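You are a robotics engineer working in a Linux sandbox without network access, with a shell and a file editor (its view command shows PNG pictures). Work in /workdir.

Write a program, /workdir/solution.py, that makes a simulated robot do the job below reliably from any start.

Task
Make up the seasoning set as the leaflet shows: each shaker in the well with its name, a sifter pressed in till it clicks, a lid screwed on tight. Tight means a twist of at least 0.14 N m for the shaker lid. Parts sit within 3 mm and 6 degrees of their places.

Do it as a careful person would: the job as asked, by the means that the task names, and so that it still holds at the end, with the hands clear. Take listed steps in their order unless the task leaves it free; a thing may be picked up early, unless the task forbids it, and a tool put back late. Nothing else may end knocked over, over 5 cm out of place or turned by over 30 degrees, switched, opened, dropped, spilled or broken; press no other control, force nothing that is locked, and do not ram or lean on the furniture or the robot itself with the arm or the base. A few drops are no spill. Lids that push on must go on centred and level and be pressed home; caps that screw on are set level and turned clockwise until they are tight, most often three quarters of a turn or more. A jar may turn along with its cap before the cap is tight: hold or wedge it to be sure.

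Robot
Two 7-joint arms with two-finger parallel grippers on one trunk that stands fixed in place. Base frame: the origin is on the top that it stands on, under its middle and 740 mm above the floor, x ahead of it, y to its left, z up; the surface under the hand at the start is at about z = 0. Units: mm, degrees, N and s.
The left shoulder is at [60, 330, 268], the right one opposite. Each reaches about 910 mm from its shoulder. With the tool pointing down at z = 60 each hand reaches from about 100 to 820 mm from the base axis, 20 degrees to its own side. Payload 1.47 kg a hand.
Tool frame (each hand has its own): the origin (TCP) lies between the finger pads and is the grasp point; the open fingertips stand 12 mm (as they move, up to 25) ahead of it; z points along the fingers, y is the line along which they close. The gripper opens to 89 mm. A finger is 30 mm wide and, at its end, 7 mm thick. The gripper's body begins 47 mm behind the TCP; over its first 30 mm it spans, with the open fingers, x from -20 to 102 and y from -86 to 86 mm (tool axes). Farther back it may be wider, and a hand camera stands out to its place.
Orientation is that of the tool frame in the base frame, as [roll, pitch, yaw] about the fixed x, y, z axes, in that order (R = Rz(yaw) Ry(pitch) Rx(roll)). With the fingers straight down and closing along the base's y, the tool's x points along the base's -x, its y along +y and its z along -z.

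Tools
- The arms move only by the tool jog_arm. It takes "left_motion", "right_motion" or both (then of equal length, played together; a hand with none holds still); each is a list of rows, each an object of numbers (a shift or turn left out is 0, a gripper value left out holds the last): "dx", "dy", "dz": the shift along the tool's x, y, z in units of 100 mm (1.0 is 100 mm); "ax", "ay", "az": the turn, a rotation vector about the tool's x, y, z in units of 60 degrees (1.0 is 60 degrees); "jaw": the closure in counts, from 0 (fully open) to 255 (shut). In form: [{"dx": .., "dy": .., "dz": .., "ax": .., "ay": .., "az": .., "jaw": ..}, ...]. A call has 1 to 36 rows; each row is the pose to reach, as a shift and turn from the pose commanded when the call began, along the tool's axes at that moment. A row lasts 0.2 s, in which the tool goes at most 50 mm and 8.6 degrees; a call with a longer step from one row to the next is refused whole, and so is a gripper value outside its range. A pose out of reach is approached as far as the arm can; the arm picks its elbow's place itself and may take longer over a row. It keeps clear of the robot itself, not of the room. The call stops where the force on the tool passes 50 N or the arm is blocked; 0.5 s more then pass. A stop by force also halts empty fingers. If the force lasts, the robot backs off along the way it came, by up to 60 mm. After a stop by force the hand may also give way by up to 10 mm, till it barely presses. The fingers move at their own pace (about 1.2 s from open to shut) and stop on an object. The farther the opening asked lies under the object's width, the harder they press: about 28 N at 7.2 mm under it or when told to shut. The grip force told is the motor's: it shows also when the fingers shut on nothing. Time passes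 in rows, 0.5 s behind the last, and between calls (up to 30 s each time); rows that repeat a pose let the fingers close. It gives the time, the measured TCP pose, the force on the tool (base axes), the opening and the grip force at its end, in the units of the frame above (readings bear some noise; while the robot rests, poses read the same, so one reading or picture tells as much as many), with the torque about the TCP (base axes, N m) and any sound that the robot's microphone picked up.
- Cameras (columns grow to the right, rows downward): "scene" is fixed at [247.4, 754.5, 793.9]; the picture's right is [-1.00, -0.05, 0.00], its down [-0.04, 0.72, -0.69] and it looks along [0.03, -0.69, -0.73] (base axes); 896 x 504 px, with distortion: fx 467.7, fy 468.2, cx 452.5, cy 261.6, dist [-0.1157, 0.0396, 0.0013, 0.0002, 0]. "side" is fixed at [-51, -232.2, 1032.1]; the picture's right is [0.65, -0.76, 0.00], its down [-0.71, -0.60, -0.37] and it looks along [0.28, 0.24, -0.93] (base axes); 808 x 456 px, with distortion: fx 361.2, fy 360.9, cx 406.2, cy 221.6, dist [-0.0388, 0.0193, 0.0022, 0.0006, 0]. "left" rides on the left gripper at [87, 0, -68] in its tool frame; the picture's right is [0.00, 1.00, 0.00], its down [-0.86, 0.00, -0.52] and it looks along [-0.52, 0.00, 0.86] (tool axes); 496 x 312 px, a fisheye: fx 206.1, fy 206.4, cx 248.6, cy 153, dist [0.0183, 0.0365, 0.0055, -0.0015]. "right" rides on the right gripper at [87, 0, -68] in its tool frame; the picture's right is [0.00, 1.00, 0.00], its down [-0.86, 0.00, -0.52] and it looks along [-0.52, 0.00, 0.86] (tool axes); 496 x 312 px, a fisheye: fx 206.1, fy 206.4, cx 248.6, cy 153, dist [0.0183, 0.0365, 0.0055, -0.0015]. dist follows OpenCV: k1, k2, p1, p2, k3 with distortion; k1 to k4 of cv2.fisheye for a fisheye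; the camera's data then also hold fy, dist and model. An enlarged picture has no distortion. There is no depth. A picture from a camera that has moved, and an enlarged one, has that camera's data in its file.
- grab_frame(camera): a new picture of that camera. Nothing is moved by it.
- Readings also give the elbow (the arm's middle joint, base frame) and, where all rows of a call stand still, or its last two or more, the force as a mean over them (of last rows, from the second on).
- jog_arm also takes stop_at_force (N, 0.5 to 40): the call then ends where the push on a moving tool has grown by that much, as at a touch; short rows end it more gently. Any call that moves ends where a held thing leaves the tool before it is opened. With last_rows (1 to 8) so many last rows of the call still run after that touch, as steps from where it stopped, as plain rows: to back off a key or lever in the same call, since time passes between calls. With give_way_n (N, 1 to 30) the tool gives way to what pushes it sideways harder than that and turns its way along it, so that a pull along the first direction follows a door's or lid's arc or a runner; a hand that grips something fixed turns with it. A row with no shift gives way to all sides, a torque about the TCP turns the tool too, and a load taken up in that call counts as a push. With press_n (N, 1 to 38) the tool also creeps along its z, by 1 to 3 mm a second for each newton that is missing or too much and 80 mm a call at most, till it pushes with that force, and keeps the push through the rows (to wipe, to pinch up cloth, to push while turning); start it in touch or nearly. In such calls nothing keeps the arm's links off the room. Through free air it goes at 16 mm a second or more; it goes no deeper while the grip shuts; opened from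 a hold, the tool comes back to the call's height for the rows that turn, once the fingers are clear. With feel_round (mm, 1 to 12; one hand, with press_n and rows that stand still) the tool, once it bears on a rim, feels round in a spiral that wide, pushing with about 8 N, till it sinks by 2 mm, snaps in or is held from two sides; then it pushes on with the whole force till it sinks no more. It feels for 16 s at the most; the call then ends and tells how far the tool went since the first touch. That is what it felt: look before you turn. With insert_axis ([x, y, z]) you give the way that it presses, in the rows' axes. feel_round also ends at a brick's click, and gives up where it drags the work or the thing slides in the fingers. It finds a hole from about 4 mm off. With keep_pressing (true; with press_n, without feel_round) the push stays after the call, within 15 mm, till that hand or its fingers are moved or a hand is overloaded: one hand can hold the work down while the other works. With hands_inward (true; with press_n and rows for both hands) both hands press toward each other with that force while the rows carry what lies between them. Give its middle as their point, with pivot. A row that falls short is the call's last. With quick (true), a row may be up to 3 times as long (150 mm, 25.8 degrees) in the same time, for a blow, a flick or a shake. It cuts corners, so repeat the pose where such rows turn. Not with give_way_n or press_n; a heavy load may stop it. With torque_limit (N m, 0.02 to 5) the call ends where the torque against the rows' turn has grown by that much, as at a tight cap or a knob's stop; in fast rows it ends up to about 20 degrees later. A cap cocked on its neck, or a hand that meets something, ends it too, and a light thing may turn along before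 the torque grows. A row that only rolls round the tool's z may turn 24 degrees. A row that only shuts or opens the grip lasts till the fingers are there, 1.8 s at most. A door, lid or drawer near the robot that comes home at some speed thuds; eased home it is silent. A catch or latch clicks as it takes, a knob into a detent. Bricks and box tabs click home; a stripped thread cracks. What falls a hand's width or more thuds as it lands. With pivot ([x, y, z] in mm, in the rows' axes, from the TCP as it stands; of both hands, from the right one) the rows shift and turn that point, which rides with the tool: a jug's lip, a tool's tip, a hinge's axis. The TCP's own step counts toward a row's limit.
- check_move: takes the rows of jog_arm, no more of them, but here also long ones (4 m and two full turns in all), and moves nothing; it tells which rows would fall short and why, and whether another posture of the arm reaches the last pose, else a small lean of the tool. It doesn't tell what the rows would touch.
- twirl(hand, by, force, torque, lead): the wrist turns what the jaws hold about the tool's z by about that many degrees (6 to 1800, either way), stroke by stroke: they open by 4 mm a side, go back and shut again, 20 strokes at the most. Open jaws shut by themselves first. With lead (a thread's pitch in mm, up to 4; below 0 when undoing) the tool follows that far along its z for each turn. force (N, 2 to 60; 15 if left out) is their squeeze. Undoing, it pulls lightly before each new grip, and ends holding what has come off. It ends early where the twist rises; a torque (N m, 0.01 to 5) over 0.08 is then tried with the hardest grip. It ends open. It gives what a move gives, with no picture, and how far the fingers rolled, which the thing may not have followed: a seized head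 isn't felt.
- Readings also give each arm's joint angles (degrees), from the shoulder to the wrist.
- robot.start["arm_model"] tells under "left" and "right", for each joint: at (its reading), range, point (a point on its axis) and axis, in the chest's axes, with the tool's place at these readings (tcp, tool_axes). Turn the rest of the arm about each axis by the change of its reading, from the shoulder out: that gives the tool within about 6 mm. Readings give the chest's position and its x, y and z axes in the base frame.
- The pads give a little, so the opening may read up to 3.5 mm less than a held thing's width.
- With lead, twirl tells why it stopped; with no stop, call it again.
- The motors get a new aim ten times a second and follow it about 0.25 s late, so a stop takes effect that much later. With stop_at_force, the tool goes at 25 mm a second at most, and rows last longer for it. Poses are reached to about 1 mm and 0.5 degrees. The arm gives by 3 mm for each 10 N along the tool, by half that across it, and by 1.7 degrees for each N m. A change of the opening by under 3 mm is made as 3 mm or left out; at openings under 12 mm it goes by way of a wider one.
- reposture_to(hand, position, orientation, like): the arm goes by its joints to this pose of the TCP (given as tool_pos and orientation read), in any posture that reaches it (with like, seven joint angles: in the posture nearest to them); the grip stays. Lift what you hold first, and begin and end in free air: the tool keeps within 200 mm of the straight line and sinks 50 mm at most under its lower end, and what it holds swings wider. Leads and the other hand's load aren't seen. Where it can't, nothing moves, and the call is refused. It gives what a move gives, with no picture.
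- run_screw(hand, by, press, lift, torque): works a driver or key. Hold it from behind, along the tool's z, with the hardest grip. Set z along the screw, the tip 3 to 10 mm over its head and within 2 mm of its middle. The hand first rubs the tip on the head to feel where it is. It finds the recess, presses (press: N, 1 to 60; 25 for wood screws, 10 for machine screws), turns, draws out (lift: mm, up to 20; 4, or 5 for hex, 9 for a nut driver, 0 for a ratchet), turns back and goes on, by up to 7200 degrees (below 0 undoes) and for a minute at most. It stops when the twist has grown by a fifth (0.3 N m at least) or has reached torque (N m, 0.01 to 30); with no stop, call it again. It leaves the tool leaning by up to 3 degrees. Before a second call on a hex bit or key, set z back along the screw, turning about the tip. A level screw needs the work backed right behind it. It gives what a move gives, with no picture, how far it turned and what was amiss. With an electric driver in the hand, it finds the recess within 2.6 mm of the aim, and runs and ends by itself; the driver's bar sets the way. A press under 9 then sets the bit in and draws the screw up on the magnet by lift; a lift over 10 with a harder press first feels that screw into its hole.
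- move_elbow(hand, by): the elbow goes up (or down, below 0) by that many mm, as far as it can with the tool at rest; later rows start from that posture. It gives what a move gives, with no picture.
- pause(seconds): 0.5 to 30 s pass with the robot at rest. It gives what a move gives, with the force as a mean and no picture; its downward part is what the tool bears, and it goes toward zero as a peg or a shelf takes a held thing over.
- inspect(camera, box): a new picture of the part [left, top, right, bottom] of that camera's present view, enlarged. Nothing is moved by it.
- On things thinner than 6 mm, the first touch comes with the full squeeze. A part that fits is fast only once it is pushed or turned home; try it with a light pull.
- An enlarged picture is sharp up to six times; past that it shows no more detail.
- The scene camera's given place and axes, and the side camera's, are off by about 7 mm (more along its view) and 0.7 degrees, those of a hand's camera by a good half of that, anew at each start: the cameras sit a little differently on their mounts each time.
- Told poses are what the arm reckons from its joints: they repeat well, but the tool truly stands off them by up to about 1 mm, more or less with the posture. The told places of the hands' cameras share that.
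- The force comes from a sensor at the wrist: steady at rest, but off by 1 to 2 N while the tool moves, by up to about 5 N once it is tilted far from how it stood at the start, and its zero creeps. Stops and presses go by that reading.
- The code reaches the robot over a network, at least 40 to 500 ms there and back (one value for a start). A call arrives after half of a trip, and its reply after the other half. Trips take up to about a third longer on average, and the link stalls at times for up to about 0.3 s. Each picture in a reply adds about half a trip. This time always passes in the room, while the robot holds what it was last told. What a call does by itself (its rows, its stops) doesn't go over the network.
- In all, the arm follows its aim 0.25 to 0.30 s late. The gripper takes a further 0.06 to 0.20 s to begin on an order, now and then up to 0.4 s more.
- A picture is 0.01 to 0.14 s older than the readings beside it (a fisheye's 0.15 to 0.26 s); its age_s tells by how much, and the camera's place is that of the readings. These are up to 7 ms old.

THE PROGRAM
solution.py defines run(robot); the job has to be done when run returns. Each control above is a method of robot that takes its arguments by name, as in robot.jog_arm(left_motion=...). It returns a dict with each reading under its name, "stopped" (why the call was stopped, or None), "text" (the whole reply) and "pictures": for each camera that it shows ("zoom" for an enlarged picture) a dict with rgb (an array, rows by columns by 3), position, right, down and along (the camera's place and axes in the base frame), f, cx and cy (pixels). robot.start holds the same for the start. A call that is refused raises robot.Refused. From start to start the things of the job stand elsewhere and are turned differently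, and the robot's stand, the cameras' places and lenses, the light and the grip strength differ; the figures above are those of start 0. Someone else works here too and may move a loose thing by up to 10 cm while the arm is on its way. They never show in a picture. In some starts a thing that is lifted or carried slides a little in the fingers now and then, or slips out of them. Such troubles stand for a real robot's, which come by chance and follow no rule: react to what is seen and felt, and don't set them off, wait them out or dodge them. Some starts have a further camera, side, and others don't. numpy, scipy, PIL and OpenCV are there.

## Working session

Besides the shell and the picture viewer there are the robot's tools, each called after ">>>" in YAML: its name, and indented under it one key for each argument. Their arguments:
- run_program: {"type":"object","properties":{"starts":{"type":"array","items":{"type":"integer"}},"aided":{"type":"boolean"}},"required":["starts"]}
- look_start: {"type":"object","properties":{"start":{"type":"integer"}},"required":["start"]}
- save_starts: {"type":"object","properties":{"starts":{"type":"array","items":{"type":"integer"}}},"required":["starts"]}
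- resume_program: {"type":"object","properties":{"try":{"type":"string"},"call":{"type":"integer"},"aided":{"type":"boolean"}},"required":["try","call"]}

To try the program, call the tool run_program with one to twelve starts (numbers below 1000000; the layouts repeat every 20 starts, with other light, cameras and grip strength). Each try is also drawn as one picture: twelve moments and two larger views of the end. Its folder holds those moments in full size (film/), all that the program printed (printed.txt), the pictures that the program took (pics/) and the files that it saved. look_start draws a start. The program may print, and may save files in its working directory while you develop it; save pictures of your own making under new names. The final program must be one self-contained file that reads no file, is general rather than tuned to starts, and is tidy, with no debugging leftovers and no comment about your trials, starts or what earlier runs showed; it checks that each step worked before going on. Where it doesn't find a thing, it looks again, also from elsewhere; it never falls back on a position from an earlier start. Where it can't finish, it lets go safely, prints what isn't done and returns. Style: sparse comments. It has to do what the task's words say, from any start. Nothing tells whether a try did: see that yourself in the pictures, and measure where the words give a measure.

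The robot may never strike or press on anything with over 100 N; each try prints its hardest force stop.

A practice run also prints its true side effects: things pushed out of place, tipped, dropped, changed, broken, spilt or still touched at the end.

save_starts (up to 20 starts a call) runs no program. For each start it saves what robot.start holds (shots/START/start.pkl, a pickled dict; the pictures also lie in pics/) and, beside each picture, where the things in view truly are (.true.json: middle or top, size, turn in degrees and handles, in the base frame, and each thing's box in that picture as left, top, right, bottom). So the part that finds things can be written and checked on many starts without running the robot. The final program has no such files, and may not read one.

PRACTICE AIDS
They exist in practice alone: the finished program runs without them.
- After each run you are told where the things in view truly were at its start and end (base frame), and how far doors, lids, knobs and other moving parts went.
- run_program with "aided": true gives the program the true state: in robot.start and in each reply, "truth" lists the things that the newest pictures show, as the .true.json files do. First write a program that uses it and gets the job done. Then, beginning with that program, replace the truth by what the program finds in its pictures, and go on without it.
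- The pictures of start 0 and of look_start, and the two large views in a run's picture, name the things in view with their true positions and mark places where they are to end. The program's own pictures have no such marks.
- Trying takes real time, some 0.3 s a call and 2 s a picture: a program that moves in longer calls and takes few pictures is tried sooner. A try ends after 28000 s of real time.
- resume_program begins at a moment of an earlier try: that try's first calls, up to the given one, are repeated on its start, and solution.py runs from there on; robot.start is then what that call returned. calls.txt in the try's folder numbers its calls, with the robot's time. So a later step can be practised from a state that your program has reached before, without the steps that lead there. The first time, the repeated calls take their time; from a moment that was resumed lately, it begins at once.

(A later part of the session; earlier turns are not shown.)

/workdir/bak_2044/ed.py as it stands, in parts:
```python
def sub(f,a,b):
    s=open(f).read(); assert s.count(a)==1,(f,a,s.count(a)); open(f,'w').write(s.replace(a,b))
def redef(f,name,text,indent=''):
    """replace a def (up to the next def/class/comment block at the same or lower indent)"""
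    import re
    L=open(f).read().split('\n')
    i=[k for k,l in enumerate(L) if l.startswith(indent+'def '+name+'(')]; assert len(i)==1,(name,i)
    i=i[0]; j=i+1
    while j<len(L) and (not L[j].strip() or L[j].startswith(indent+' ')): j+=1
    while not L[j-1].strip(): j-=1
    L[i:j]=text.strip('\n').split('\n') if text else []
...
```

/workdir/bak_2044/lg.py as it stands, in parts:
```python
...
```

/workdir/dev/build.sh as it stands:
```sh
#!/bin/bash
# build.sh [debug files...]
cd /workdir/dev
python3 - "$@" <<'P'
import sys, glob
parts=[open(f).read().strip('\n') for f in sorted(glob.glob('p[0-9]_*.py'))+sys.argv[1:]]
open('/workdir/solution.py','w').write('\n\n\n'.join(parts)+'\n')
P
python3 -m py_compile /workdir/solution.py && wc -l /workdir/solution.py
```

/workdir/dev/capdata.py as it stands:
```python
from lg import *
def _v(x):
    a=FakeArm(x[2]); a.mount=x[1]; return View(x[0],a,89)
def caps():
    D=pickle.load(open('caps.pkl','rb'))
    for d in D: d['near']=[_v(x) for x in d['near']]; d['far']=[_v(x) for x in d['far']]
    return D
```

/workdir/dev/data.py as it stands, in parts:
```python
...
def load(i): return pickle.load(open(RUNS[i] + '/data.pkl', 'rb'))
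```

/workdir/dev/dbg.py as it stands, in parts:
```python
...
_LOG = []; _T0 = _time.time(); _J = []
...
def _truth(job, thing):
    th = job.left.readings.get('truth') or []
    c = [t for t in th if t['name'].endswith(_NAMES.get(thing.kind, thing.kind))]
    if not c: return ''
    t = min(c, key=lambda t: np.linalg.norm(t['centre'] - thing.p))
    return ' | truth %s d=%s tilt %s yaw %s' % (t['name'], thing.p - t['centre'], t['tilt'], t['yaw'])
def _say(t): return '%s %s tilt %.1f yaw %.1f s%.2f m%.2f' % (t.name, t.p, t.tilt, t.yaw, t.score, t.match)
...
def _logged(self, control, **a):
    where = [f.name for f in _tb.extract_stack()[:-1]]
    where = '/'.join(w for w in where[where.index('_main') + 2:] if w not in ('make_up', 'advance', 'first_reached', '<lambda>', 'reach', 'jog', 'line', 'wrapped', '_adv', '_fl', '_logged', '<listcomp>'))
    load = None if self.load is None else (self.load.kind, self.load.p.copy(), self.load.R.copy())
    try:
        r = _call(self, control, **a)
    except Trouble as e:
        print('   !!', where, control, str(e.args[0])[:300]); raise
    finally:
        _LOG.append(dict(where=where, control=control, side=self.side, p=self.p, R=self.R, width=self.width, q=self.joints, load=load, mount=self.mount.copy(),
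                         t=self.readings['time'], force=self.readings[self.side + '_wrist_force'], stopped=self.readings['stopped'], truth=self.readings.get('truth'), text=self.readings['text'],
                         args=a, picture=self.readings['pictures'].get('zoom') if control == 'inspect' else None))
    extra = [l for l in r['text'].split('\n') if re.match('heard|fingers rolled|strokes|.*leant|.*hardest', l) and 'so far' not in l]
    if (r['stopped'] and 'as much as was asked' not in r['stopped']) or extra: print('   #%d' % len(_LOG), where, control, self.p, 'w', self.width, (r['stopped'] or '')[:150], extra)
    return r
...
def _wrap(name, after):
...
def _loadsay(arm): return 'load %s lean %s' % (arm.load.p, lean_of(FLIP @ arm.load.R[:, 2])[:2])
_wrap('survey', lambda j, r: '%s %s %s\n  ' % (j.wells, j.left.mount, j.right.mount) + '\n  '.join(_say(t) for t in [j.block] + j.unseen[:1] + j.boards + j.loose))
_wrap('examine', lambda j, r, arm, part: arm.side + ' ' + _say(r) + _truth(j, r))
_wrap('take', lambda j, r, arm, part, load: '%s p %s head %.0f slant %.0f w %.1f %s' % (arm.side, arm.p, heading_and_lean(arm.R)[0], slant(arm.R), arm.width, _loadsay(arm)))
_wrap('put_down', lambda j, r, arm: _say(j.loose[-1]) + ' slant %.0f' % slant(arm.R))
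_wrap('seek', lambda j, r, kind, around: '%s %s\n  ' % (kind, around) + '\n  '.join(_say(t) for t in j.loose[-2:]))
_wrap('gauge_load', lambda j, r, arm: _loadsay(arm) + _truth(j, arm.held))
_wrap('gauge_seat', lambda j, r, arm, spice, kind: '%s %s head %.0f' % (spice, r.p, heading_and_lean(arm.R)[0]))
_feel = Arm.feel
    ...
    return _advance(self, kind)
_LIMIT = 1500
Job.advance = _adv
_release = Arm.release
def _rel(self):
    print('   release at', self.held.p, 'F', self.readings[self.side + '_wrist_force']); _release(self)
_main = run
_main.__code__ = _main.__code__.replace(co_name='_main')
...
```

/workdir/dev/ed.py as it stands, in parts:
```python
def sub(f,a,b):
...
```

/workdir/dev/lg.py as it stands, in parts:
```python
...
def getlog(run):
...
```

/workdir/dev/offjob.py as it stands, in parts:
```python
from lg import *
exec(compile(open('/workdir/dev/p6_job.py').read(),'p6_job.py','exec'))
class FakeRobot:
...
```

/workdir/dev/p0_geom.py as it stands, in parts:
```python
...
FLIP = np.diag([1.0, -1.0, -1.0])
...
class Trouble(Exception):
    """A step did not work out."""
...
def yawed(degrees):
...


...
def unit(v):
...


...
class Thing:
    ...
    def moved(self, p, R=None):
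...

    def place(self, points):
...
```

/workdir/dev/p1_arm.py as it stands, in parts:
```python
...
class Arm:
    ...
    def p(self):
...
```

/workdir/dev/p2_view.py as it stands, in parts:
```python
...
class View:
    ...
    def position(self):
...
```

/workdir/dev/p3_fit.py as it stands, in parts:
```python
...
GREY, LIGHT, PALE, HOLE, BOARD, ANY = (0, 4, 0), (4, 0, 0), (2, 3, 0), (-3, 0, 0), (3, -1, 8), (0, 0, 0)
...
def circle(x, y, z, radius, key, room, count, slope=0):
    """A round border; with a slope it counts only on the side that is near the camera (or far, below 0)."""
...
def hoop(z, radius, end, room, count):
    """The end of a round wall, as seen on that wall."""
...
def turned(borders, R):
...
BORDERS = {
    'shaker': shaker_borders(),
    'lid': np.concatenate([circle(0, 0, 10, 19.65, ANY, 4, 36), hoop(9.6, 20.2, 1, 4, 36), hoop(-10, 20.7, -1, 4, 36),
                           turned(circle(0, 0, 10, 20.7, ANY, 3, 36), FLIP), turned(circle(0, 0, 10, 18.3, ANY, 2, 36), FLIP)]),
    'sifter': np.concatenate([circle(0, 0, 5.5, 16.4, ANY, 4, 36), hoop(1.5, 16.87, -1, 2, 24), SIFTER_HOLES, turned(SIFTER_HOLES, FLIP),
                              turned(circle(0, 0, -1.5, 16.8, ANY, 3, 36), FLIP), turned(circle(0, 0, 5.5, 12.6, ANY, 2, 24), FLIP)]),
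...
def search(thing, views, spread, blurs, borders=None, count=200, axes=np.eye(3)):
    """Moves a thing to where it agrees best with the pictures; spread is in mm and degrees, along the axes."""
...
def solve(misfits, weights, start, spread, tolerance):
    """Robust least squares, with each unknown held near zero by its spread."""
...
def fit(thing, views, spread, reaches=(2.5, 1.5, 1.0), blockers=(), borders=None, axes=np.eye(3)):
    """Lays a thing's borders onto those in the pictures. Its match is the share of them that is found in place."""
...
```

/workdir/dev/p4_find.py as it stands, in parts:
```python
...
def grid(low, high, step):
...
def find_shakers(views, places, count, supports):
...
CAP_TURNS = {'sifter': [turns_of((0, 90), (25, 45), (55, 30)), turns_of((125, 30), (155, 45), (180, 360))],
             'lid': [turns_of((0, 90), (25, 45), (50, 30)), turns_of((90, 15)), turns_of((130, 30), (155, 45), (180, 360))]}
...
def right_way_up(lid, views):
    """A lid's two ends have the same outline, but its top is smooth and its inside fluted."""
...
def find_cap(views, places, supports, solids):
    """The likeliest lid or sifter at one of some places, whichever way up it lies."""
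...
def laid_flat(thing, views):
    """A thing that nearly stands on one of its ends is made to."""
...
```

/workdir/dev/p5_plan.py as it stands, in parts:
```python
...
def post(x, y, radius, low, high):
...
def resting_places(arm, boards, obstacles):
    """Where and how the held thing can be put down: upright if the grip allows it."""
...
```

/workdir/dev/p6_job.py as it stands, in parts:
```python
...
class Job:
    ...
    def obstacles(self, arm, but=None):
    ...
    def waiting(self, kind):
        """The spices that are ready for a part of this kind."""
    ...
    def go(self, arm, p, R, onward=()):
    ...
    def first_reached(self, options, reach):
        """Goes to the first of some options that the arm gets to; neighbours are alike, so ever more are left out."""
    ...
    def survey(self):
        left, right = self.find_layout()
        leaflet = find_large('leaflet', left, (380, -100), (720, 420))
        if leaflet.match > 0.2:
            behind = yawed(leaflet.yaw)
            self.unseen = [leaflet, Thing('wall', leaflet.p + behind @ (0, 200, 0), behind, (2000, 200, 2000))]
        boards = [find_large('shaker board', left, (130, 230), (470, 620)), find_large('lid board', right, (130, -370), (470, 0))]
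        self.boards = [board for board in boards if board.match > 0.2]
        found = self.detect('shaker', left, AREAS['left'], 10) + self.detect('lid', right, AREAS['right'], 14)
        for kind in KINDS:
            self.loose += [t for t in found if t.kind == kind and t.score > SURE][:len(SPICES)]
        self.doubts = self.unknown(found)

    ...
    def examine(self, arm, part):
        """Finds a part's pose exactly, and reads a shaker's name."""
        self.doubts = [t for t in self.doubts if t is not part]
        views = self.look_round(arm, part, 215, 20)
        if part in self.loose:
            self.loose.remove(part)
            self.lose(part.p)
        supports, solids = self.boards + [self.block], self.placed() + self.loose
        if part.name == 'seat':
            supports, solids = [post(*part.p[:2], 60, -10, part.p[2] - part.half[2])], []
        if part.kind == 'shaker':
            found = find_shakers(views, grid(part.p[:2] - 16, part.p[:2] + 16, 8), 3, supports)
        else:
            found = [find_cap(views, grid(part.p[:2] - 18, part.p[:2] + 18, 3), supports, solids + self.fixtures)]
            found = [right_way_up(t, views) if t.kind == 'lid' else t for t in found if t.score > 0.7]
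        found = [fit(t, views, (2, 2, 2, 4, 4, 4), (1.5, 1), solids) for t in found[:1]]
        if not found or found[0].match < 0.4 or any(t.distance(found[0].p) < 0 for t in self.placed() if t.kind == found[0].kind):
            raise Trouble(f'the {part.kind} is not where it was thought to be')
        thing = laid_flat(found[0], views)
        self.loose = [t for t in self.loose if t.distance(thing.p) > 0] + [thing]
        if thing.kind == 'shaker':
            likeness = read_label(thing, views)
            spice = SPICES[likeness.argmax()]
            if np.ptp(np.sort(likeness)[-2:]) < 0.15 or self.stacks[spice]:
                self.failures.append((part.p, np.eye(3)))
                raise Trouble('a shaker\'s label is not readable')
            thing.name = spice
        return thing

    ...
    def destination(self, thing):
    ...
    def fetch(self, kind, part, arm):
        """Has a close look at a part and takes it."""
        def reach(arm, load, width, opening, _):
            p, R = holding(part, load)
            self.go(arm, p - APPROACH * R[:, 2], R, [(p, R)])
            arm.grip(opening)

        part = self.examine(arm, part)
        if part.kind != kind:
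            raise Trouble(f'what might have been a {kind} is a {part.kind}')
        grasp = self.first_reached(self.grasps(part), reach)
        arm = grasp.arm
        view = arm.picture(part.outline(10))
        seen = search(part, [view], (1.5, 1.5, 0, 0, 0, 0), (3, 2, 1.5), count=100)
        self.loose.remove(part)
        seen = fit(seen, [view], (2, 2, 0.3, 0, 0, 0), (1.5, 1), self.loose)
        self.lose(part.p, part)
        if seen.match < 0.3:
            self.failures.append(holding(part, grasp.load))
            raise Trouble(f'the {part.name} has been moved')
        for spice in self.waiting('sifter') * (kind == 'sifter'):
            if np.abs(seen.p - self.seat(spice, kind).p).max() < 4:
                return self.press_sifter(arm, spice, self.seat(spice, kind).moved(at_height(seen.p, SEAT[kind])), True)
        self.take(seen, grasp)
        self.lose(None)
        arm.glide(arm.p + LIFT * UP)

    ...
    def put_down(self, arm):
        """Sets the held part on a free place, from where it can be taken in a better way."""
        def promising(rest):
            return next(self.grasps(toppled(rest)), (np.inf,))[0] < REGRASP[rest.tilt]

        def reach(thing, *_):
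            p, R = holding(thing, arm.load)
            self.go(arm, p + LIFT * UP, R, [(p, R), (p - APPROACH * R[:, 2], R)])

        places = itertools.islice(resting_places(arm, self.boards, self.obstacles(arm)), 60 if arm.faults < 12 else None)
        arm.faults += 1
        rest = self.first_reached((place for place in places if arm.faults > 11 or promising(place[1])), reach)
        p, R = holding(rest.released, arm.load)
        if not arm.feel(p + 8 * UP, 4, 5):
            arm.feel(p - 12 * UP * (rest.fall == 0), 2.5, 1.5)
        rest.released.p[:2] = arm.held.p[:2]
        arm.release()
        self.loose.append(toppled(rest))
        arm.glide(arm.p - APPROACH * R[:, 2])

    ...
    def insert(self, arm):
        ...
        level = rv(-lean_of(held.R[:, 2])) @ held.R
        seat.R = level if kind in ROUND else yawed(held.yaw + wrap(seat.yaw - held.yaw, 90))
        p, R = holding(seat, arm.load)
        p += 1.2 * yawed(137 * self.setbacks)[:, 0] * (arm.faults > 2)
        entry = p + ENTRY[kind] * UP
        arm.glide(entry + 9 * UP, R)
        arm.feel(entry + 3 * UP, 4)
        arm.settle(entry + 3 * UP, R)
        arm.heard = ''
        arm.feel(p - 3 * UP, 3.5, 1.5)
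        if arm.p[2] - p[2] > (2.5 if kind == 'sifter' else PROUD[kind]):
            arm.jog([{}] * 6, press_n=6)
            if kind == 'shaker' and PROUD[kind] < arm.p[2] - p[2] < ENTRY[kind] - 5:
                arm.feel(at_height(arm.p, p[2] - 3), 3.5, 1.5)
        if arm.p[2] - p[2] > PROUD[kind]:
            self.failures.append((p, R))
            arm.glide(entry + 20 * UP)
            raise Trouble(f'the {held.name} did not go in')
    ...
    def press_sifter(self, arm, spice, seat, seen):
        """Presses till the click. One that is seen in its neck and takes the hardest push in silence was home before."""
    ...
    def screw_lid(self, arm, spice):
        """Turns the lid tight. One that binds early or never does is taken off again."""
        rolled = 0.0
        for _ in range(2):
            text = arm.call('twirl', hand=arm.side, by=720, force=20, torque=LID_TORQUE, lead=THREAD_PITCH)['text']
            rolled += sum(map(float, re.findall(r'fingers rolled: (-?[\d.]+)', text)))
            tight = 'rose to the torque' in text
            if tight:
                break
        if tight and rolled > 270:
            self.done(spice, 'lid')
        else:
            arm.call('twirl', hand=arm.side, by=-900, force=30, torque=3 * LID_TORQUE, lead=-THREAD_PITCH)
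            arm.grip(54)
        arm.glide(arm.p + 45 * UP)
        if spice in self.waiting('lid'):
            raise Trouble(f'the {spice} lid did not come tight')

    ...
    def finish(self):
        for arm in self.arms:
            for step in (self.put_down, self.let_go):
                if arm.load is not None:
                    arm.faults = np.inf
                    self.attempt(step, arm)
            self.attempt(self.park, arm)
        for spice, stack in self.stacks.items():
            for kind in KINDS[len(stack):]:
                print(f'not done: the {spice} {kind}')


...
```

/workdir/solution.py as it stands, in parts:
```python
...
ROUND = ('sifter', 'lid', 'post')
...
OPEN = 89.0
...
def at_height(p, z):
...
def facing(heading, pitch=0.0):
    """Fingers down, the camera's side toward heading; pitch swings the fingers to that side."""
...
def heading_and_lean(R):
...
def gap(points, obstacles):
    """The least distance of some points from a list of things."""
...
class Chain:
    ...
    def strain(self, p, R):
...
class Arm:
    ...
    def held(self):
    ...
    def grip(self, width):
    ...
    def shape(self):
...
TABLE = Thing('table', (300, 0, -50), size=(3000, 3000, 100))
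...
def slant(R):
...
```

```bash
cd /workdir/dev; python3 - <<'E'
from ed import *
f='p6_job.py'
sub(f,'''        places = itertools.islice(resting_places(arm, self.boards, self.obstacles(arm)), 60 if arm.faults < 12 else None)
        arm.faults += 1
        rest = self.first_reached((place for place in places if arm.faults > 11 or promising(place[1])), reach)
''','''        choice, anywhere = itertools.tee(resting_places(arm, self.boards, self.obstacles(arm)))
        choice = (place for place in itertools.islice(choice, 80) if promising(place[1]))
        rest = self.first_reached(itertools.chain(choice, anywhere), reach)
''')
sub(f,'''                    arm.faults = np.inf
''','')
sub(f,'''                return self.press_sifter(arm''','''                arm.heard = ''
                return self.press_sifter(arm''')
sub(f,'''        if leaflet.match > 0.2:
            behind = yawed(leaflet.yaw)
            self.unseen = [leaflet, Thing('wall', leaflet.p + behind @ (0, 200, 0), behind, (2000, 200, 2000))]
''','''        if leaflet.match < 0.15:
            raise Trouble('the leaflet is not found')
        behind = yawed(leaflet.yaw)
        self.unseen = [leaflet, Thing('wall', leaflet.p + behind @ (0, 200, 0), behind, (2000, 200, 2000))]
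''')
sub(f,'''            found = find_shakers(views, grid(part.p[:2] - 16, part.p[:2] + 16, 8), 3, supports)
''','''            found = [t for t in find_shakers(views, grid(part.p[:2] - 16, part.p[:2] + 16, 8), 3, supports) if t.score > 0.55]
''')
E
cat > t_c4.py <<'E'
from lg import *
for run in ('017_start0','017_start3','017_start13','017_start14','018_start2','018_start8'):
    L=getlog(run); P=[e for e in L if e['picture'] is not None]; T={t['name']:t for e in L for t in e['truth'] or []}
    S=[Thing(k,T[n]['centre'],yawed(T[n]['yaw'])) for k,n in (('block','seasoning block'),('shaker board','shaker board'),('lid board','lid board'))]
    line=run
    for a,b,c in zip(P,P[1:],P[2:]):
        if 'examine' in a['where'] and 'examine' in b['where'] and c['where'].endswith('fetch/picture/zoom'):
            v=b['view'](); d=unit(np.linalg.solve(v.matrix,[*(v.size/2),1])); m=v.position+d*(v.position[2]-15)/-d[2]
            t=min(b['truth'],key=lambda t:np.linalg.norm(t['centre']-m))
            if t['name'] not in('sifter','shaker lid'): continue
            V=[a['view'](),v]; f=find_cap(V,grid(m[:2]-18,m[:2]+18,3),S,[]); f=right_way_up(f,V) if f.kind=='lid' else f
            g=laid_flat(fit(f,V,(2,2,2,4,4,4),(1.5,1)),V); w=c['view'](); out=[]
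            for off in (0,12,22):
                s=search(g.moved(g.p+(off,0,0)),[w],(1.5,1.5,0,0,0,0),(3,2,1.5),count=100); s=fit(s,[w],(2,2,.3,0,0,0),(1.5,1)); out.append(s)
            line+='\n  %s t%.0f/%.0f s%.2f %s seen %s m%.2f  off: %.2f %.2f'%(f.kind,f.tilt,t['tilt'],f.score,g.p-t['centre'],out[0].p-g.p,*[s.match for s in out])
    print(line,flush=True)
E
python3 t_c4.py
```

```text
017_start0
  sifter t1/0 s1.39 [0.26 2.17 0.4 ] seen [-1.18 -1.24  0.21] m0.91  off: 0.34 0.29
  sifter t0/0 s1.41 [0.49 1.92 0.95] seen [ 0.07 -0.09  0.15] m0.92  off: 0.31 0.22
  sifter t1/0 s1.37 [ 0.16 -1.86  0.38] seen [ 0.31 -0.11  0.24] m0.90  off: 0.43 0.11
  sifter t1/0 s1.26 [ 1.32 -1.67  0.5 ] seen [0.31 0.2  0.16] m0.90  off: 0.44 0.18
  sifter t1/0 s1.32 [ 1.06 -1.55  0.26] seen [ 0.22 -0.01  0.28] m0.90  off: 0.42 0.14
  lid t1/0 s1.09 [-0.05 -1.94  0.39] seen [ 0.   -0.34 -0.18] m0.80  off: 0.30 0.19
  lid t1/0 s1.00 [ 0.11 -2.24  0.27] seen [0.43 1.05 0.24] m0.63  off: 0.16 0.08
  lid t0/0 s0.93 [-0.01 -1.69  0.63] seen [ 0.92 -0.35  0.29] m0.61  off: 0.15 0.08
  lid t18/20 s0.89 [ 0.1  -1.36  0.5 ] seen [0.1  0.12 0.02] m0.94  off: 0.21 0.14
  lid t1/0 s0.95 [ 0.11 -2.02  0.34] seen [ 0.73 -0.06  0.07] m0.79  off: 0.26 0.11
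017_start3
  sifter t1/0 s1.38 [-0.71  0.18  0.09] seen [-0.15  0.    0.26] m0.89  off: 0.43 0.12
  sifter t1/0 s1.39 [-1.   -0.54  0.09] seen [ 0.2  -0.08  0.28] m0.89  off: 0.24 0.25
  sifter t1/0 s1.41 [-0.31 -0.14  0.46] seen [-0.24 -0.38  0.25] m0.90  off: 0.15 0.10
  sifter t1/0 s1.45 [-1.06 -0.48  0.05] seen [0.33 0.19 0.29] m0.90  off: 0.42 0.18
  sifter t0/0 s1.41 [-0.04  1.8   0.76] seen [ 0.   -0.07  0.18] m0.91  off: 0.43 0.15
  sifter t1/0 s1.43 [0.06 1.2  0.45] seen [0.14 0.14 0.23] m0.90  off: 0.19 0.19
  lid t0/0 s1.04 [-0.68  1.55  0.71] seen [ 0.46 -0.15  0.3 ] m0.65  off: 0.24 0.15
  lid t2/0 s0.95 [-0.24  1.01  0.41] seen [-0.09 -0.26  0.31] m0.66  off: 0.18 0.24
  lid t1/0 s1.09 [-0.65  1.59  0.54] seen [0.44 0.01 0.12] m0.68  off: 0.26 0.08
  lid t3/0 s1.02 [-0.31  1.44  0.49] seen [ 1.63 -0.08  0.45] m0.47  off: 0.48 0.25
  lid t2/0 s0.99 [-0.86  0.99  0.78] seen [0.06 0.22 0.2 ] m0.62  off: 0.15 0.06
017_start13
  sifter t1/0 s1.41 [0.72 0.34 0.31] seen [-0.46 -0.02  0.16] m0.92  off: 0.23 0.11
  sifter t1/0 s1.38 [0.65 0.45 0.49] seen [ 0.06 -0.05  0.21] m0.91  off: 0.44 0.12
  sifter t1/0 s1.41 [0.58 0.35 0.13] seen [-0.22 -0.05  0.25] m0.90  off: 0.24 0.27
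  lid t3/0 s0.99 [0.47 0.65 0.22] seen [0.87 0.15 0.38] m0.54  off: 0.61 0.31
  lid t2/0 s0.93 [ 0.44 -1.29  0.15] seen [0.86 0.07 0.34] m0.65  off: 0.48 0.44
017_start14
  sifter t1/0 s1.41 [0.51 1.18 0.11] seen [-0.08 -0.59  0.3 ] m0.89  off: 0.31 0.31
  sifter t1/0 s1.39 [ 1.15 -0.45 -0.56] seen [-0.18  0.49  0.21] m0.91  off: 0.22 0.06
  sifter t2/0 s1.27 [ 0.12 -0.61 -0.74] seen [ 0.05 -0.36  0.36] m0.88  off: 0.39 0.09
  sifter t1/0 s1.32 [ 0.91 -0.09 -0.89] seen [-0.25 -0.1   0.26] m0.90  off: 0.14 0.16
  sifter t1/0 s1.37 [ 0.93 -0.07 -1.15] seen [ 0.29 -0.34  0.27] m0.90  off: 0.22 0.09
  lid t5/0 s0.96 [0.23 0.6  0.28] seen [-0.    0.71  0.29] m0.67  off: 0.33 0.24
  lid t5/0 s0.99 [0.25 1.09 0.21] seen [-0.75  0.45  0.34] m0.51  off: 0.46 0.30
  lid t4/0 s0.97 [ 0.23 -0.07  0.53] seen [0.5  1.09 0.37] m0.57  off: 0.47 0.40
  lid t5/0 s0.97 [0.44 0.08 0.58] seen [-0.51  0.55  0.35] m0.51  off: 0.45 0.28
  lid t1/0 s1.05 [0.11 0.28 0.36] seen [0.24 0.21 0.11] m0.81  off: 0.34 0.26
  lid t4/0 s1.01 [0.64 0.7  0.4 ] seen [0.54 0.43 0.38] m0.59  off: 0.53 0.40
  lid t4/0 s0.99 [0.14 0.69 0.47] seen [-0.88  0.2   0.3 ] m0.57  off: 0.40 0.35
  lid t4/0 s0.97 [0.71 0.32 0.39] seen [-0.    0.6   0.43] m0.62  off: 0.31 0.29
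018_start2
018_start8
```

```bash
cd /workdir/dev; cat > t_c5.py <<'E'
from capdata import *
D=[d for d in caps() if d['t']['name']=='shaker lid']
low=[hoop(-10,20.7,-1,4,36),turned(circle(0,0,10,20.7,ANY,3,36),FLIP),turned(circle(0,0,10,18.3,ANY,2,36),FLIP)]
M={'now':[circle(0,0,10,19.65,ANY,4,36),hoop(9.6,20.2,1,4,36)]+low,
 'b':[circle(0,0,10.1,19.7,ANY,4,36,-3.5),hoop(9.1,20.55,1,4,36)]+low,
 'c':[circle(0,0,10.1,19.7,ANY,4,36,-1),hoop(9.1,20.55,1,4,36)]+low,
 'd':[circle(0,0,10.1,19.7,ANY,4,48,-1.5),hoop(9.1,20.55,1,4,48),hoop(-10,20.7,-1,4,24)]+low[1:],
 'e':[circle(0,0,10,19.65,ANY,4,48),hoop(9.1,20.55,1,4,48),hoop(-10,20.7,-1,4,24)]+low[1:],
 }
CAP_TURNS.pop('sifter')
for name in sys.argv[1:]:
    BORDERS['lid']=np.concatenate(M[name]); R=[]
    for d in D:
        c=np.array(d['t']['centre']); z=d['t']['foot_top_z'][0]; S=[post(*c[:2],80,-10,z)] if z>5 else []
        f=find_cap(d['near'],grid(c[:2]-13,c[:2]+17,3),S,[]); g=right_way_up(f,d['near'])
        R.append((np.linalg.norm(g.p-c),abs(g.tilt-d['t']['tilt']),f.score,g.match,g is not f))
    R=np.array(R); ok=(R[:,0]<4)&(R[:,1]<8)
    print(name,'bad',np.flatnonzero(~ok),'tilt err',R[ok,1].mean().round(1),R[ok,1].max().round(1),'score',np.percentile(R[ok,2],(0,10,50)),'match',np.percentile(R[ok,3],(0,10,50)),'flips',R[:,4].sum(),flush=True)
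E
export OMP_NUM_THREADS=1 OPENBLAS_NUM_THREADS=1; (python3 t_c5.py now b c > a.txt 2>&1 & python3 t_c5.py d e > b.txt 2>&1; wait); cat a.txt b.txt
```

```text
now bad [2] tilt err 2.0 5.7 score [0.88 0.9  0.99] match [0.66 0.68 0.74] flips 1.0
b bad [2] tilt err 1.7 4.0 score [0.84 0.93 1.01] match [0.64 0.75 0.82] flips 0.0
c bad [2] tilt err 1.5 5.4 score [0.86 0.94 1.06] match [0.59 0.75 0.81] flips 1.0
d bad [2] tilt err 1.4 5.2 score [0.85 0.97 1.08] match [0.6  0.72 0.85] flips 2.0
e bad [2] tilt err 0.8 4.7 score [0.83 0.96 1.14] match [0.62 0.72 0.82] flips 1.0
```

```bash
cd /workdir/dev; python3 - <<'E'
from ed import *
sub('p3_fit.py',"circle(0, 0, 10, 19.65, ANY, 4, 36), hoop(9.6, 20.2, 1, 4, 36), hoop(-10, 20.7, -1, 4, 36),","circle(0, 0, 10, 19.65, ANY, 4, 48), hoop(9.1, 20.55, 1, 4, 48), hoop(-10, 20.7, -1, 4, 24),")
sub('p6_job.py',"if seen.match < 0.3:","if seen.match < (0.4 if kind in ROUND else 0.3):")
sub('dbg.py',"_wrap('take', lambda j, r, arm, part, load: '%s p %s head %.0f slant %.0f w %.1f %s' % (arm.side, arm.p, heading_and_lean(arm.R)[0], slant(arm.R), arm.width, _loadsay(arm)))",
"_wrap('take', lambda j, r, part, g: '%s p %s head %.0f slant %.0f w %.1f seen m%.2f %s' % (g.arm.side, g.arm.p, heading_and_lean(g.arm.R)[0], slant(g.arm.R), g.arm.width, part.match, _loadsay(g.arm)))")
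sub('dbg.py',"""_wrap('seek', lambda j, r, kind, around: '%s %s\\n  ' % (kind, around) + '\\n  '.join(_say(t) for t in j.loose[-2:]))""",
"""_wrap('seek', lambda j, r, kind: '%s swept %s\\n  ' % (kind, j.swept) + '\\n  '.join(_say(t) + _truth(j, t) for t in j.doubts))
_wrap('done', lambda j, r, spice, kind: '%s %s' % (spice, kind))""")
sub('dbg.py',"j.boards + j.loose))","j.boards + j.loose) + '\\n  doubts ' + '; '.join(_say(t) for t in j.doubts))")
sub('dbg.py',"    th = job.left.readings.get('truth') or []\n","    th = next((e['truth'] for e in _LOG[::-1] if e['truth']), [])\n")
sub('dbg.py',"'_adv', '_fl',","'_adv', '_fl', 'attempt', '<genexpr>',")
sub('dbg.py',"_LIMIT = 1500\n","_LIMIT = 1500\n_print = print\ndef print(*a, **k):\n    _print(*a, **k)\n    if len(a) == 1 and isinstance(a[0], Exception) and not isinstance(a[0], Trouble): _tb.print_exception(a[0], file=_sys.stdout)\n")
E
cat > x_stress.py <<'E'


# ======== stress test
_LIMIT = 2400
_S = dict(n=0, flipped=set(), undo=False, mute=False, dropped={})
_loads = loads
_adv0 = Job.advance
def _flip(job, kind):
    global loads
    keep = dict(LEEWAY[kind]), FALL[kind]
    good = [(c, l, w) for c, l, w in _loads(kind) if abs(slant(l.R) - 50) < 1 and w > 30 and (FLIP @ l.R[:, 2])[0] < 0] if False else [(c, l, w) for c, l, w in _loads(kind) if abs(slant(l.R) - 50) < 1 and w > 30 and (facing(0, 60) @ l.R)[2, 2] < 0]
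    try:
        loads = lambda k: good
        _adv0(job, kind)
        loads = _loads
        LEEWAY[kind], FALL[kind] = {180: 65}, 25
        arm = next(a for a in job.arms if a.load is not None)
        job.put_down(arm); print('FLIPPED', kind)
    finally:
        loads = _loads; LEEWAY[kind], FALL[kind] = keep
def _drop(job, arm):
    rng = np.random.default_rng(int(abs(job.block.p[0] * 100)) + _S['n']); _S['n'] += 1
    seat = job.seat(job.destination(arm.load), arm.load.kind)
    for _ in range(40):
        t = rng.uniform(0.3, 0.95); shaker = arm.load.kind == 'shaker'
        p = at_height(arm.p + t * (seat.p - arm.p) + rng.uniform(-15, 15, 3), rng.uniform(105, 120) + 10 * shaker)
        R = facing(heading_and_lean(arm.R)[0] + rng.uniform(-60, 60), 0 if shaker else rng.choice([0, 30, 60]))
        tcp = p - R @ arm.load.p
        if gap(arm.shape() @ R.T + tcp, job.obstacles(arm) + [TABLE]) < 8 or arm.chain.strain(tcp, R) > 6: continue
        try: job.go(arm, tcp, R); break
        except Slipped: raise
        except Trouble as t: print(t)
    print('DROP', arm.load.kind, arm.held.p, arm.held.tilt)
    arm.robot.jog_arm(**{arm.side + '_motion': [{'jaw': 255 * (1 - (arm.width + 4) / OPEN)}]})
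    arm.grip(0)
def _adv1(job, kind):
    arm = next((a for a in job.arms if a.load is not None), None)
    if kind != 'shaker' and kind not in _S['flipped'] and not arm:
        _S['flipped'].add(kind); return _flip(job, kind)
    if arm and arm.faults == 0 and _S['dropped'].get(kind, 0) < _DROPS[kind] and len(job.waiting(kind)) <= _DROPS[kind] + 1 - _S['dropped'].get(kind, 0):
        _S['dropped'][kind] = _S['dropped'].get(kind, 0) + 1; return _drop(job, arm)
    return _adv0(job, kind)
_DROPS = dict(shaker=1, sifter=1, lid=2)
Job.advance = _adv1
_call1 = Arm.call
def _call2(self, control, **a):
    r = _call1(self, control, **a)
    if not _S['mute'] and 'press_n' in a and a['press_n'] > 10:
        self.heard = ''; _S['mute'] = a['press_n'] > 30
    if control == 'twirl': print('TWIRL', a['by'], r['text'][:1500].replace('\n', ' | ') if a['by'] < 0 else '')
    if control == 'twirl' and not _S['undo']:
        _S['undo'] = True; r = dict(r); r['text'] = r['text'].replace('fingers rolled', 'x')
    return r
Arm.call = _call2
E
sed -i "s/'_adv', '_fl',/'_adv', '_adv1', '_call2', '_fl',/" dbg.py
./build.sh dbg.py x_stress.py; python3 -m pyflakes /workdir/solution.py 2>&1 | head
```

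```text
1760 /workdir/solution.py
python3.13: No module named pyflakes
```

>>> run_program:
  starts: [1,5]
  aided: true

```text
start 1: the program ran to its end; ended at 3325 s after 2117 calls; force stops 0; side effects: pressed on wallx- with the arm or base; picture: runs/019_start1/film.png
truly, at the start (base frame, mm): seasoning block middle [261.0, 155.0, 15.0], turned -97.0 degrees; garlic shaker middle [341.0, 502.0, 46.0], turned -113.0 degrees; paprika shaker middle [276.0, 481.0, 46.0], turned 95.0 degrees; basil shaker middle [397.0, 396.0, 21.0], turned -76.0 degrees; pepper shaker middle [277.0, 359.0, 46.0], turned 16.0 degrees; sifter middle [203.0, -93.0, 16.0], turned 90.0 degrees; sifter middle [42.0, -217.0, 6.0], turned -22.0 degrees; sifter middle [299.0, -104.0, 16.0], turned 85.0 degrees; sifter middle [275.0, -165.0, 16.0], turned 90.0 degrees; shaker lid middle [207.0, -261.0, 20.0], turned -29.0 degrees; shaker lid middle [304.0, -264.0, 20.0], turned -179.0 degrees; shaker lid middle [377.0, -55.0, 16.0], turned 34.0 degrees; shaker lid middle [372.0, -192.0, 20.0], turned 44.0 degrees; seasoning set leaflet middle [527.0, 160.0, 133.0], turned -90.0 degrees; lid board middle [275.0, -165.0, 5.0], turned -90.0 degrees; basil plant middle [575.0, -461.0, 125.0], turned -90.0 degrees
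truly, at the end (base frame, mm): seasoning block middle [261.0, 154.0, 15.0], turned -97.0 degrees; garlic shaker middle [287.0, 265.0, 46.0], turned -7.0 degrees; paprika shaker middle [278.0, 190.0, 46.0], turned -97.0 degrees; basil shaker middle [268.0, 116.0, 46.0], turned -7.0 degrees; pepper shaker middle [260.0, 41.0, 46.0], turned -7.0 degrees; sifter middle [287.0, 265.0, 81.0], turned -112.0 degrees; sifter middle [260.0, 41.0, 81.0], turned -82.0 degrees; sifter middle [278.0, 190.0, 81.0], turned -83.0 degrees; sifter middle [268.0, 116.0, 81.0], turned 172.0 degrees; shaker lid middle [207.0, -261.0, 20.0], turned -29.0 degrees; shaker lid middle [304.0, -264.0, 20.0], turned -179.0 degrees; shaker lid middle [377.0, -55.0, 16.0], turned 34.0 degrees; shaker lid middle [372.0, -192.0, 20.0], turned 44.0 degrees; lid board middle [275.0, -165.0, 5.0], turned -90.0 degrees; shaker board middle [256.0, 433.0, 5.0], turned -87.0 degrees; seasoning set leaflet middle [527.0, 160.0, 133.0], turned -90.0 degrees
 yaw 102.7 s0.35 m0.30 | truth shaker lid d=[ 65.8 251.3   8.9] tilt 20 yaw 34.0
the lid is not where it was thought to be
the lid is not where it was thought to be
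the lid is not where it was thought to be
the lid is not where it was thought to be
the lid is not where it was thought to be
#1993 t3127 cpu48.3 seek: sifter swept True
  lid [586.6 186.1  25.6] tilt 126.1 yaw -8.9 s0.55 m0.48 | truth shaker lid d=[209.6 241.1   9.6] tilt 20 yaw 34.0
  lid [246.2 154.4  50.9] tilt 116.7 yaw -9.0 s0.38 m0.28 | truth shaker lid d=[-130.8  209.4   34.9] tilt 20 yaw 34.0
  lid [443.3 182.8  26.4] tilt 79.9 yaw -168.7 s0.36 m0.32 | truth shaker lid d=[ 66.3 237.8  10.4] tilt 20 yaw 34.0
  lid [298.8 149.4  52.4] tilt 165.0 yaw -178.4 s0.36 m0.24 | truth shaker lid d=[-78.2 204.4  36.4] tilt 20 yaw 34.0
  lid [308.4 222.9  49. ] tilt 156.5 yaw -168.7 s0.35 m0.24 | truth shaker lid d=[-68.6 277.9  33. ] tilt 20 yaw 34.0
the lid is not where it was thought to be
the lid is not where it was thought to be
the lid is not where it was thought to be
the lid is not where it was thought to be
the lid is not where it was thought to be
#2115 t3325 cpu43.1 seek: sifter swept True
  lid [224.9 133.   53.3] tilt 83.4 yaw -95.7 s0.51 m0.37 | truth shaker lid d=[-152.1  188.    37.3] tilt 20 yaw 34.0
  lid [258.1 301.7  50.1] tilt 104.3 yaw 23.5 s0.37 m0.27 | truth shaker lid d=[-118.9  356.7   34.1] tilt 20 yaw 34.0
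  lid [302.9 152.2  56.3] tilt 163.6 yaw -178.6 s0.37 m0.24 | truth shaker lid d=[-74.1 207.2  40.3] tilt 20 yaw 34.0
  lid [310.9 224.2  53.7] tilt 156.4 yaw -170.8 s0.35 m0.23 | truth shaker lid d=[-66.1 279.2  37.7] tilt 20 yaw 34.0
  lid [255.7 233.6  46.2] tilt 158.6 yaw -43.8 s0.35 m0.26 | truth shaker lid d=[-121.3  288.6   30.2] tilt 20 yaw 34.0
Traceback (most recent call last):
  File "solution.py", line 1702, in run
    try: _main(robot)
         ~~~~~^^^^^^^
  File "solution.py", line 1624, in _main
    job.make_up()
    ~~~~~~~~~~~^^
  File "solution.py", line 1602, in make_up
    self.attempt(self.advance, kind)
    ~~~~~~~~~~~~^^^^^^^^^^^^^^^^^^^^
  File "solution.py", line 1584, in attempt
    step(*arguments)
    ~~~~^^^^^^^^^^^^
  File "solution.py", line 1748, in _adv1
    return _adv0(job, kind)
  File "solution.py", line 1688, in _adv
    if _time.time() - _T0 > _LIMIT: raise SystemError('real time limit')
                                    ^^^^^^^^^^^^^^^^^^^^^^^^^^^^^^^^^^^^
SystemError: real time limit
calls 2115 pictures 499 real 2422 cpu 819

start 5: the program ran to its end; ended at 3359 s after 2085 calls; force stops 0; side effects: table basil was pushed out of place; picture: runs/019_start5/film.png
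truly, at the start (base frame, mm): seasoning block middle [323.0, 192.0, 15.0], turned -92.0 degrees; garlic shaker middle [367.0, 576.0, 46.0], turned 110.0 degrees; paprika shaker middle [284.0, 526.0, 46.0], turned 76.0 degrees; basil shaker middle [363.0, 438.0, 46.0], turned -89.0 degrees; pepper shaker middle [294.0, 459.0, 46.0], turned 118.0 degrees; sifter middle [218.0, 73.0, 6.0], turned -38.0 degrees; sifter middle [114.0, -216.0, 6.0], turned -176.0 degrees; sifter middle [427.0, -169.0, 16.0], turned -169.0 degrees; sifter middle [325.0, -33.0, 16.0], turned -71.0 degrees; shaker lid middle [257.0, -156.0, 20.0], turned -89.0 degrees; shaker lid middle [319.0, -218.0, 20.0], turned 161.0 degrees; shaker lid middle [430.0, 0.0, 16.0], turned 170.0 degrees; shaker lid middle [397.0, -115.0, 20.0], turned 90.0 degrees; seasoning set leaflet middle [567.0, 260.0, 133.0], turned -86.0 degrees; lid board middle [325.0, -115.0, 5.0], turned -90.0 degrees; shaker board middle [319.0, 486.0, 5.0], turned -92.0 degrees
truly, at the end (base frame, mm): seasoning block middle [323.0, 192.0, 15.0], turned -92.0 degrees; garlic shaker middle [340.0, 305.0, 46.0], turned 88.0 degrees; paprika shaker middle [337.0, 229.0, 46.0], turned 178.0 degrees; basil shaker middle [335.0, 155.0, 46.0], turned -92.0 degrees; pepper shaker middle [332.0, 80.0, 46.0], turned 178.0 degrees; sifter middle [337.0, 229.0, 81.0], turned 133.0 degrees; sifter middle [332.0, 80.0, 81.0], turned -62.0 degrees; sifter middle [335.0, 155.0, 81.0], turned 13.0 degrees; sifter middle [340.0, 305.0, 81.0], turned -122.0 degrees; shaker lid middle [257.0, -156.0, 20.0], turned -89.0 degrees; shaker lid middle [319.0, -218.0, 20.0], turned 161.0 degrees; shaker lid middle [430.0, 0.0, 16.0], turned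 170.0 degrees; shaker lid middle [397.0, -115.0, 20.0], turned 90.0 degrees; shaker board middle [319.0, 486.0, 5.0], turned -92.0 degrees; lid board middle [325.0, -115.0, 5.0], turned -90.0 degrees; seasoning set leaflet middle [567.0, 260.0, 133.0], turned -86.0 degrees
.0
  lid [618.  461.8  24.7] tilt 47.7 yaw -7.9 s0.36 m0.33 | truth shaker lid d=[188.  461.8   8.7] tilt 18 yaw 170.0
the lid is not where it was thought to be
the lid is not where it was thought to be
the lid is not where it was thought to be
the lid is not where it was thought to be
#1965 t3160 cpu56.5 seek: sifter swept True
  lid [577.8 131.1  22.5] tilt 129.0 yaw -36.3 s0.74 m0.66 | truth shaker lid d=[147.8 131.1   6.5] tilt 18 yaw 170.0
  lid [617.5 460.   24.6] tilt 45.6 yaw 8.6 s0.68 m0.61 | truth shaker lid d=[187.5 460.    8.6] tilt 18 yaw 170.0
  lid [625.9  55.9  23.7] tilt 135.3 yaw -82.7 s0.47 m0.34 | truth shaker lid d=[195.9  55.9   7.7] tilt 18 yaw 170.0
  lid [342.9  39.5  57.7] tilt 153.4 yaw 98.4 s0.42 m0.27 | truth shaker lid d=[-87.1  39.5  41.7] tilt 18 yaw 170.0
  lid [286.6 221.4  52.1] tilt 88.9 yaw -95.2 s0.40 m0.34 | truth shaker lid d=[-143.4  221.4   36.1] tilt 18 yaw 170.0
the lid is not where it was thought to be
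the lid is not where it was thought to be
the lid is not where it was thought to be
the lid is not where it was thought to be
the lid is not where it was thought to be
#2083 t3358 cpu54.2 seek: sifter swept True
  lid [ 585.8 -391.7   21.1] tilt 128.6 yaw -13.6 s0.54 m0.51 | truth shaker lid d=[ 266.8 -173.7    1.1] tilt 0 yaw 161.0
  lid [288.9 245.5  51. ] tilt 85.1 yaw -153.3 s0.52 m0.44 | truth shaker lid d=[-141.1  245.5   35. ] tilt 18 yaw 170.0
  lid [294.4 150.7  51. ] tilt 55.7 yaw 175.5 s0.41 m0.31 | truth shaker lid d=[-135.6  150.7   35. ] tilt 18 yaw 170.0
  lid [336.4  39.5  67.4] tilt 144.2 yaw 93.1 s0.39 m0.28 | truth shaker lid d=[-93.6  39.5  51.4] tilt 18 yaw 170.0
  lid [616.5 463.4  26.3] tilt 48.6 yaw -17.7 s0.39 m0.36 | truth shaker lid d=[186.5 463.4  10.3] tilt 18 yaw 170.0
Traceback (most recent call last):
  File "solution.py", line 1702, in run
    try: _main(robot)
         ~~~~~^^^^^^^
  File "solution.py", line 1624, in _main
    job.make_up()
    ~~~~~~~~~~~^^
  File "solution.py", line 1602, in make_up
    self.attempt(self.advance, kind)
    ~~~~~~~~~~~~^^^^^^^^^^^^^^^^^^^^
  File "solution.py", line 1584, in attempt
    step(*arguments)
    ~~~~^^^^^^^^^^^^
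  File "solution.py", line 1748, in _adv1
    return _adv0(job, kind)
  File "solution.py", line 1688, in _adv
    if _time.time() - _T0 > _LIMIT: raise SystemError('real time limit')
                                    ^^^^^^^^^^^^^^^^^^^^^^^^^^^^^^^^^^^^
SystemError: real time limit
calls 2083 pictures 474 real 2456 cpu 908
```

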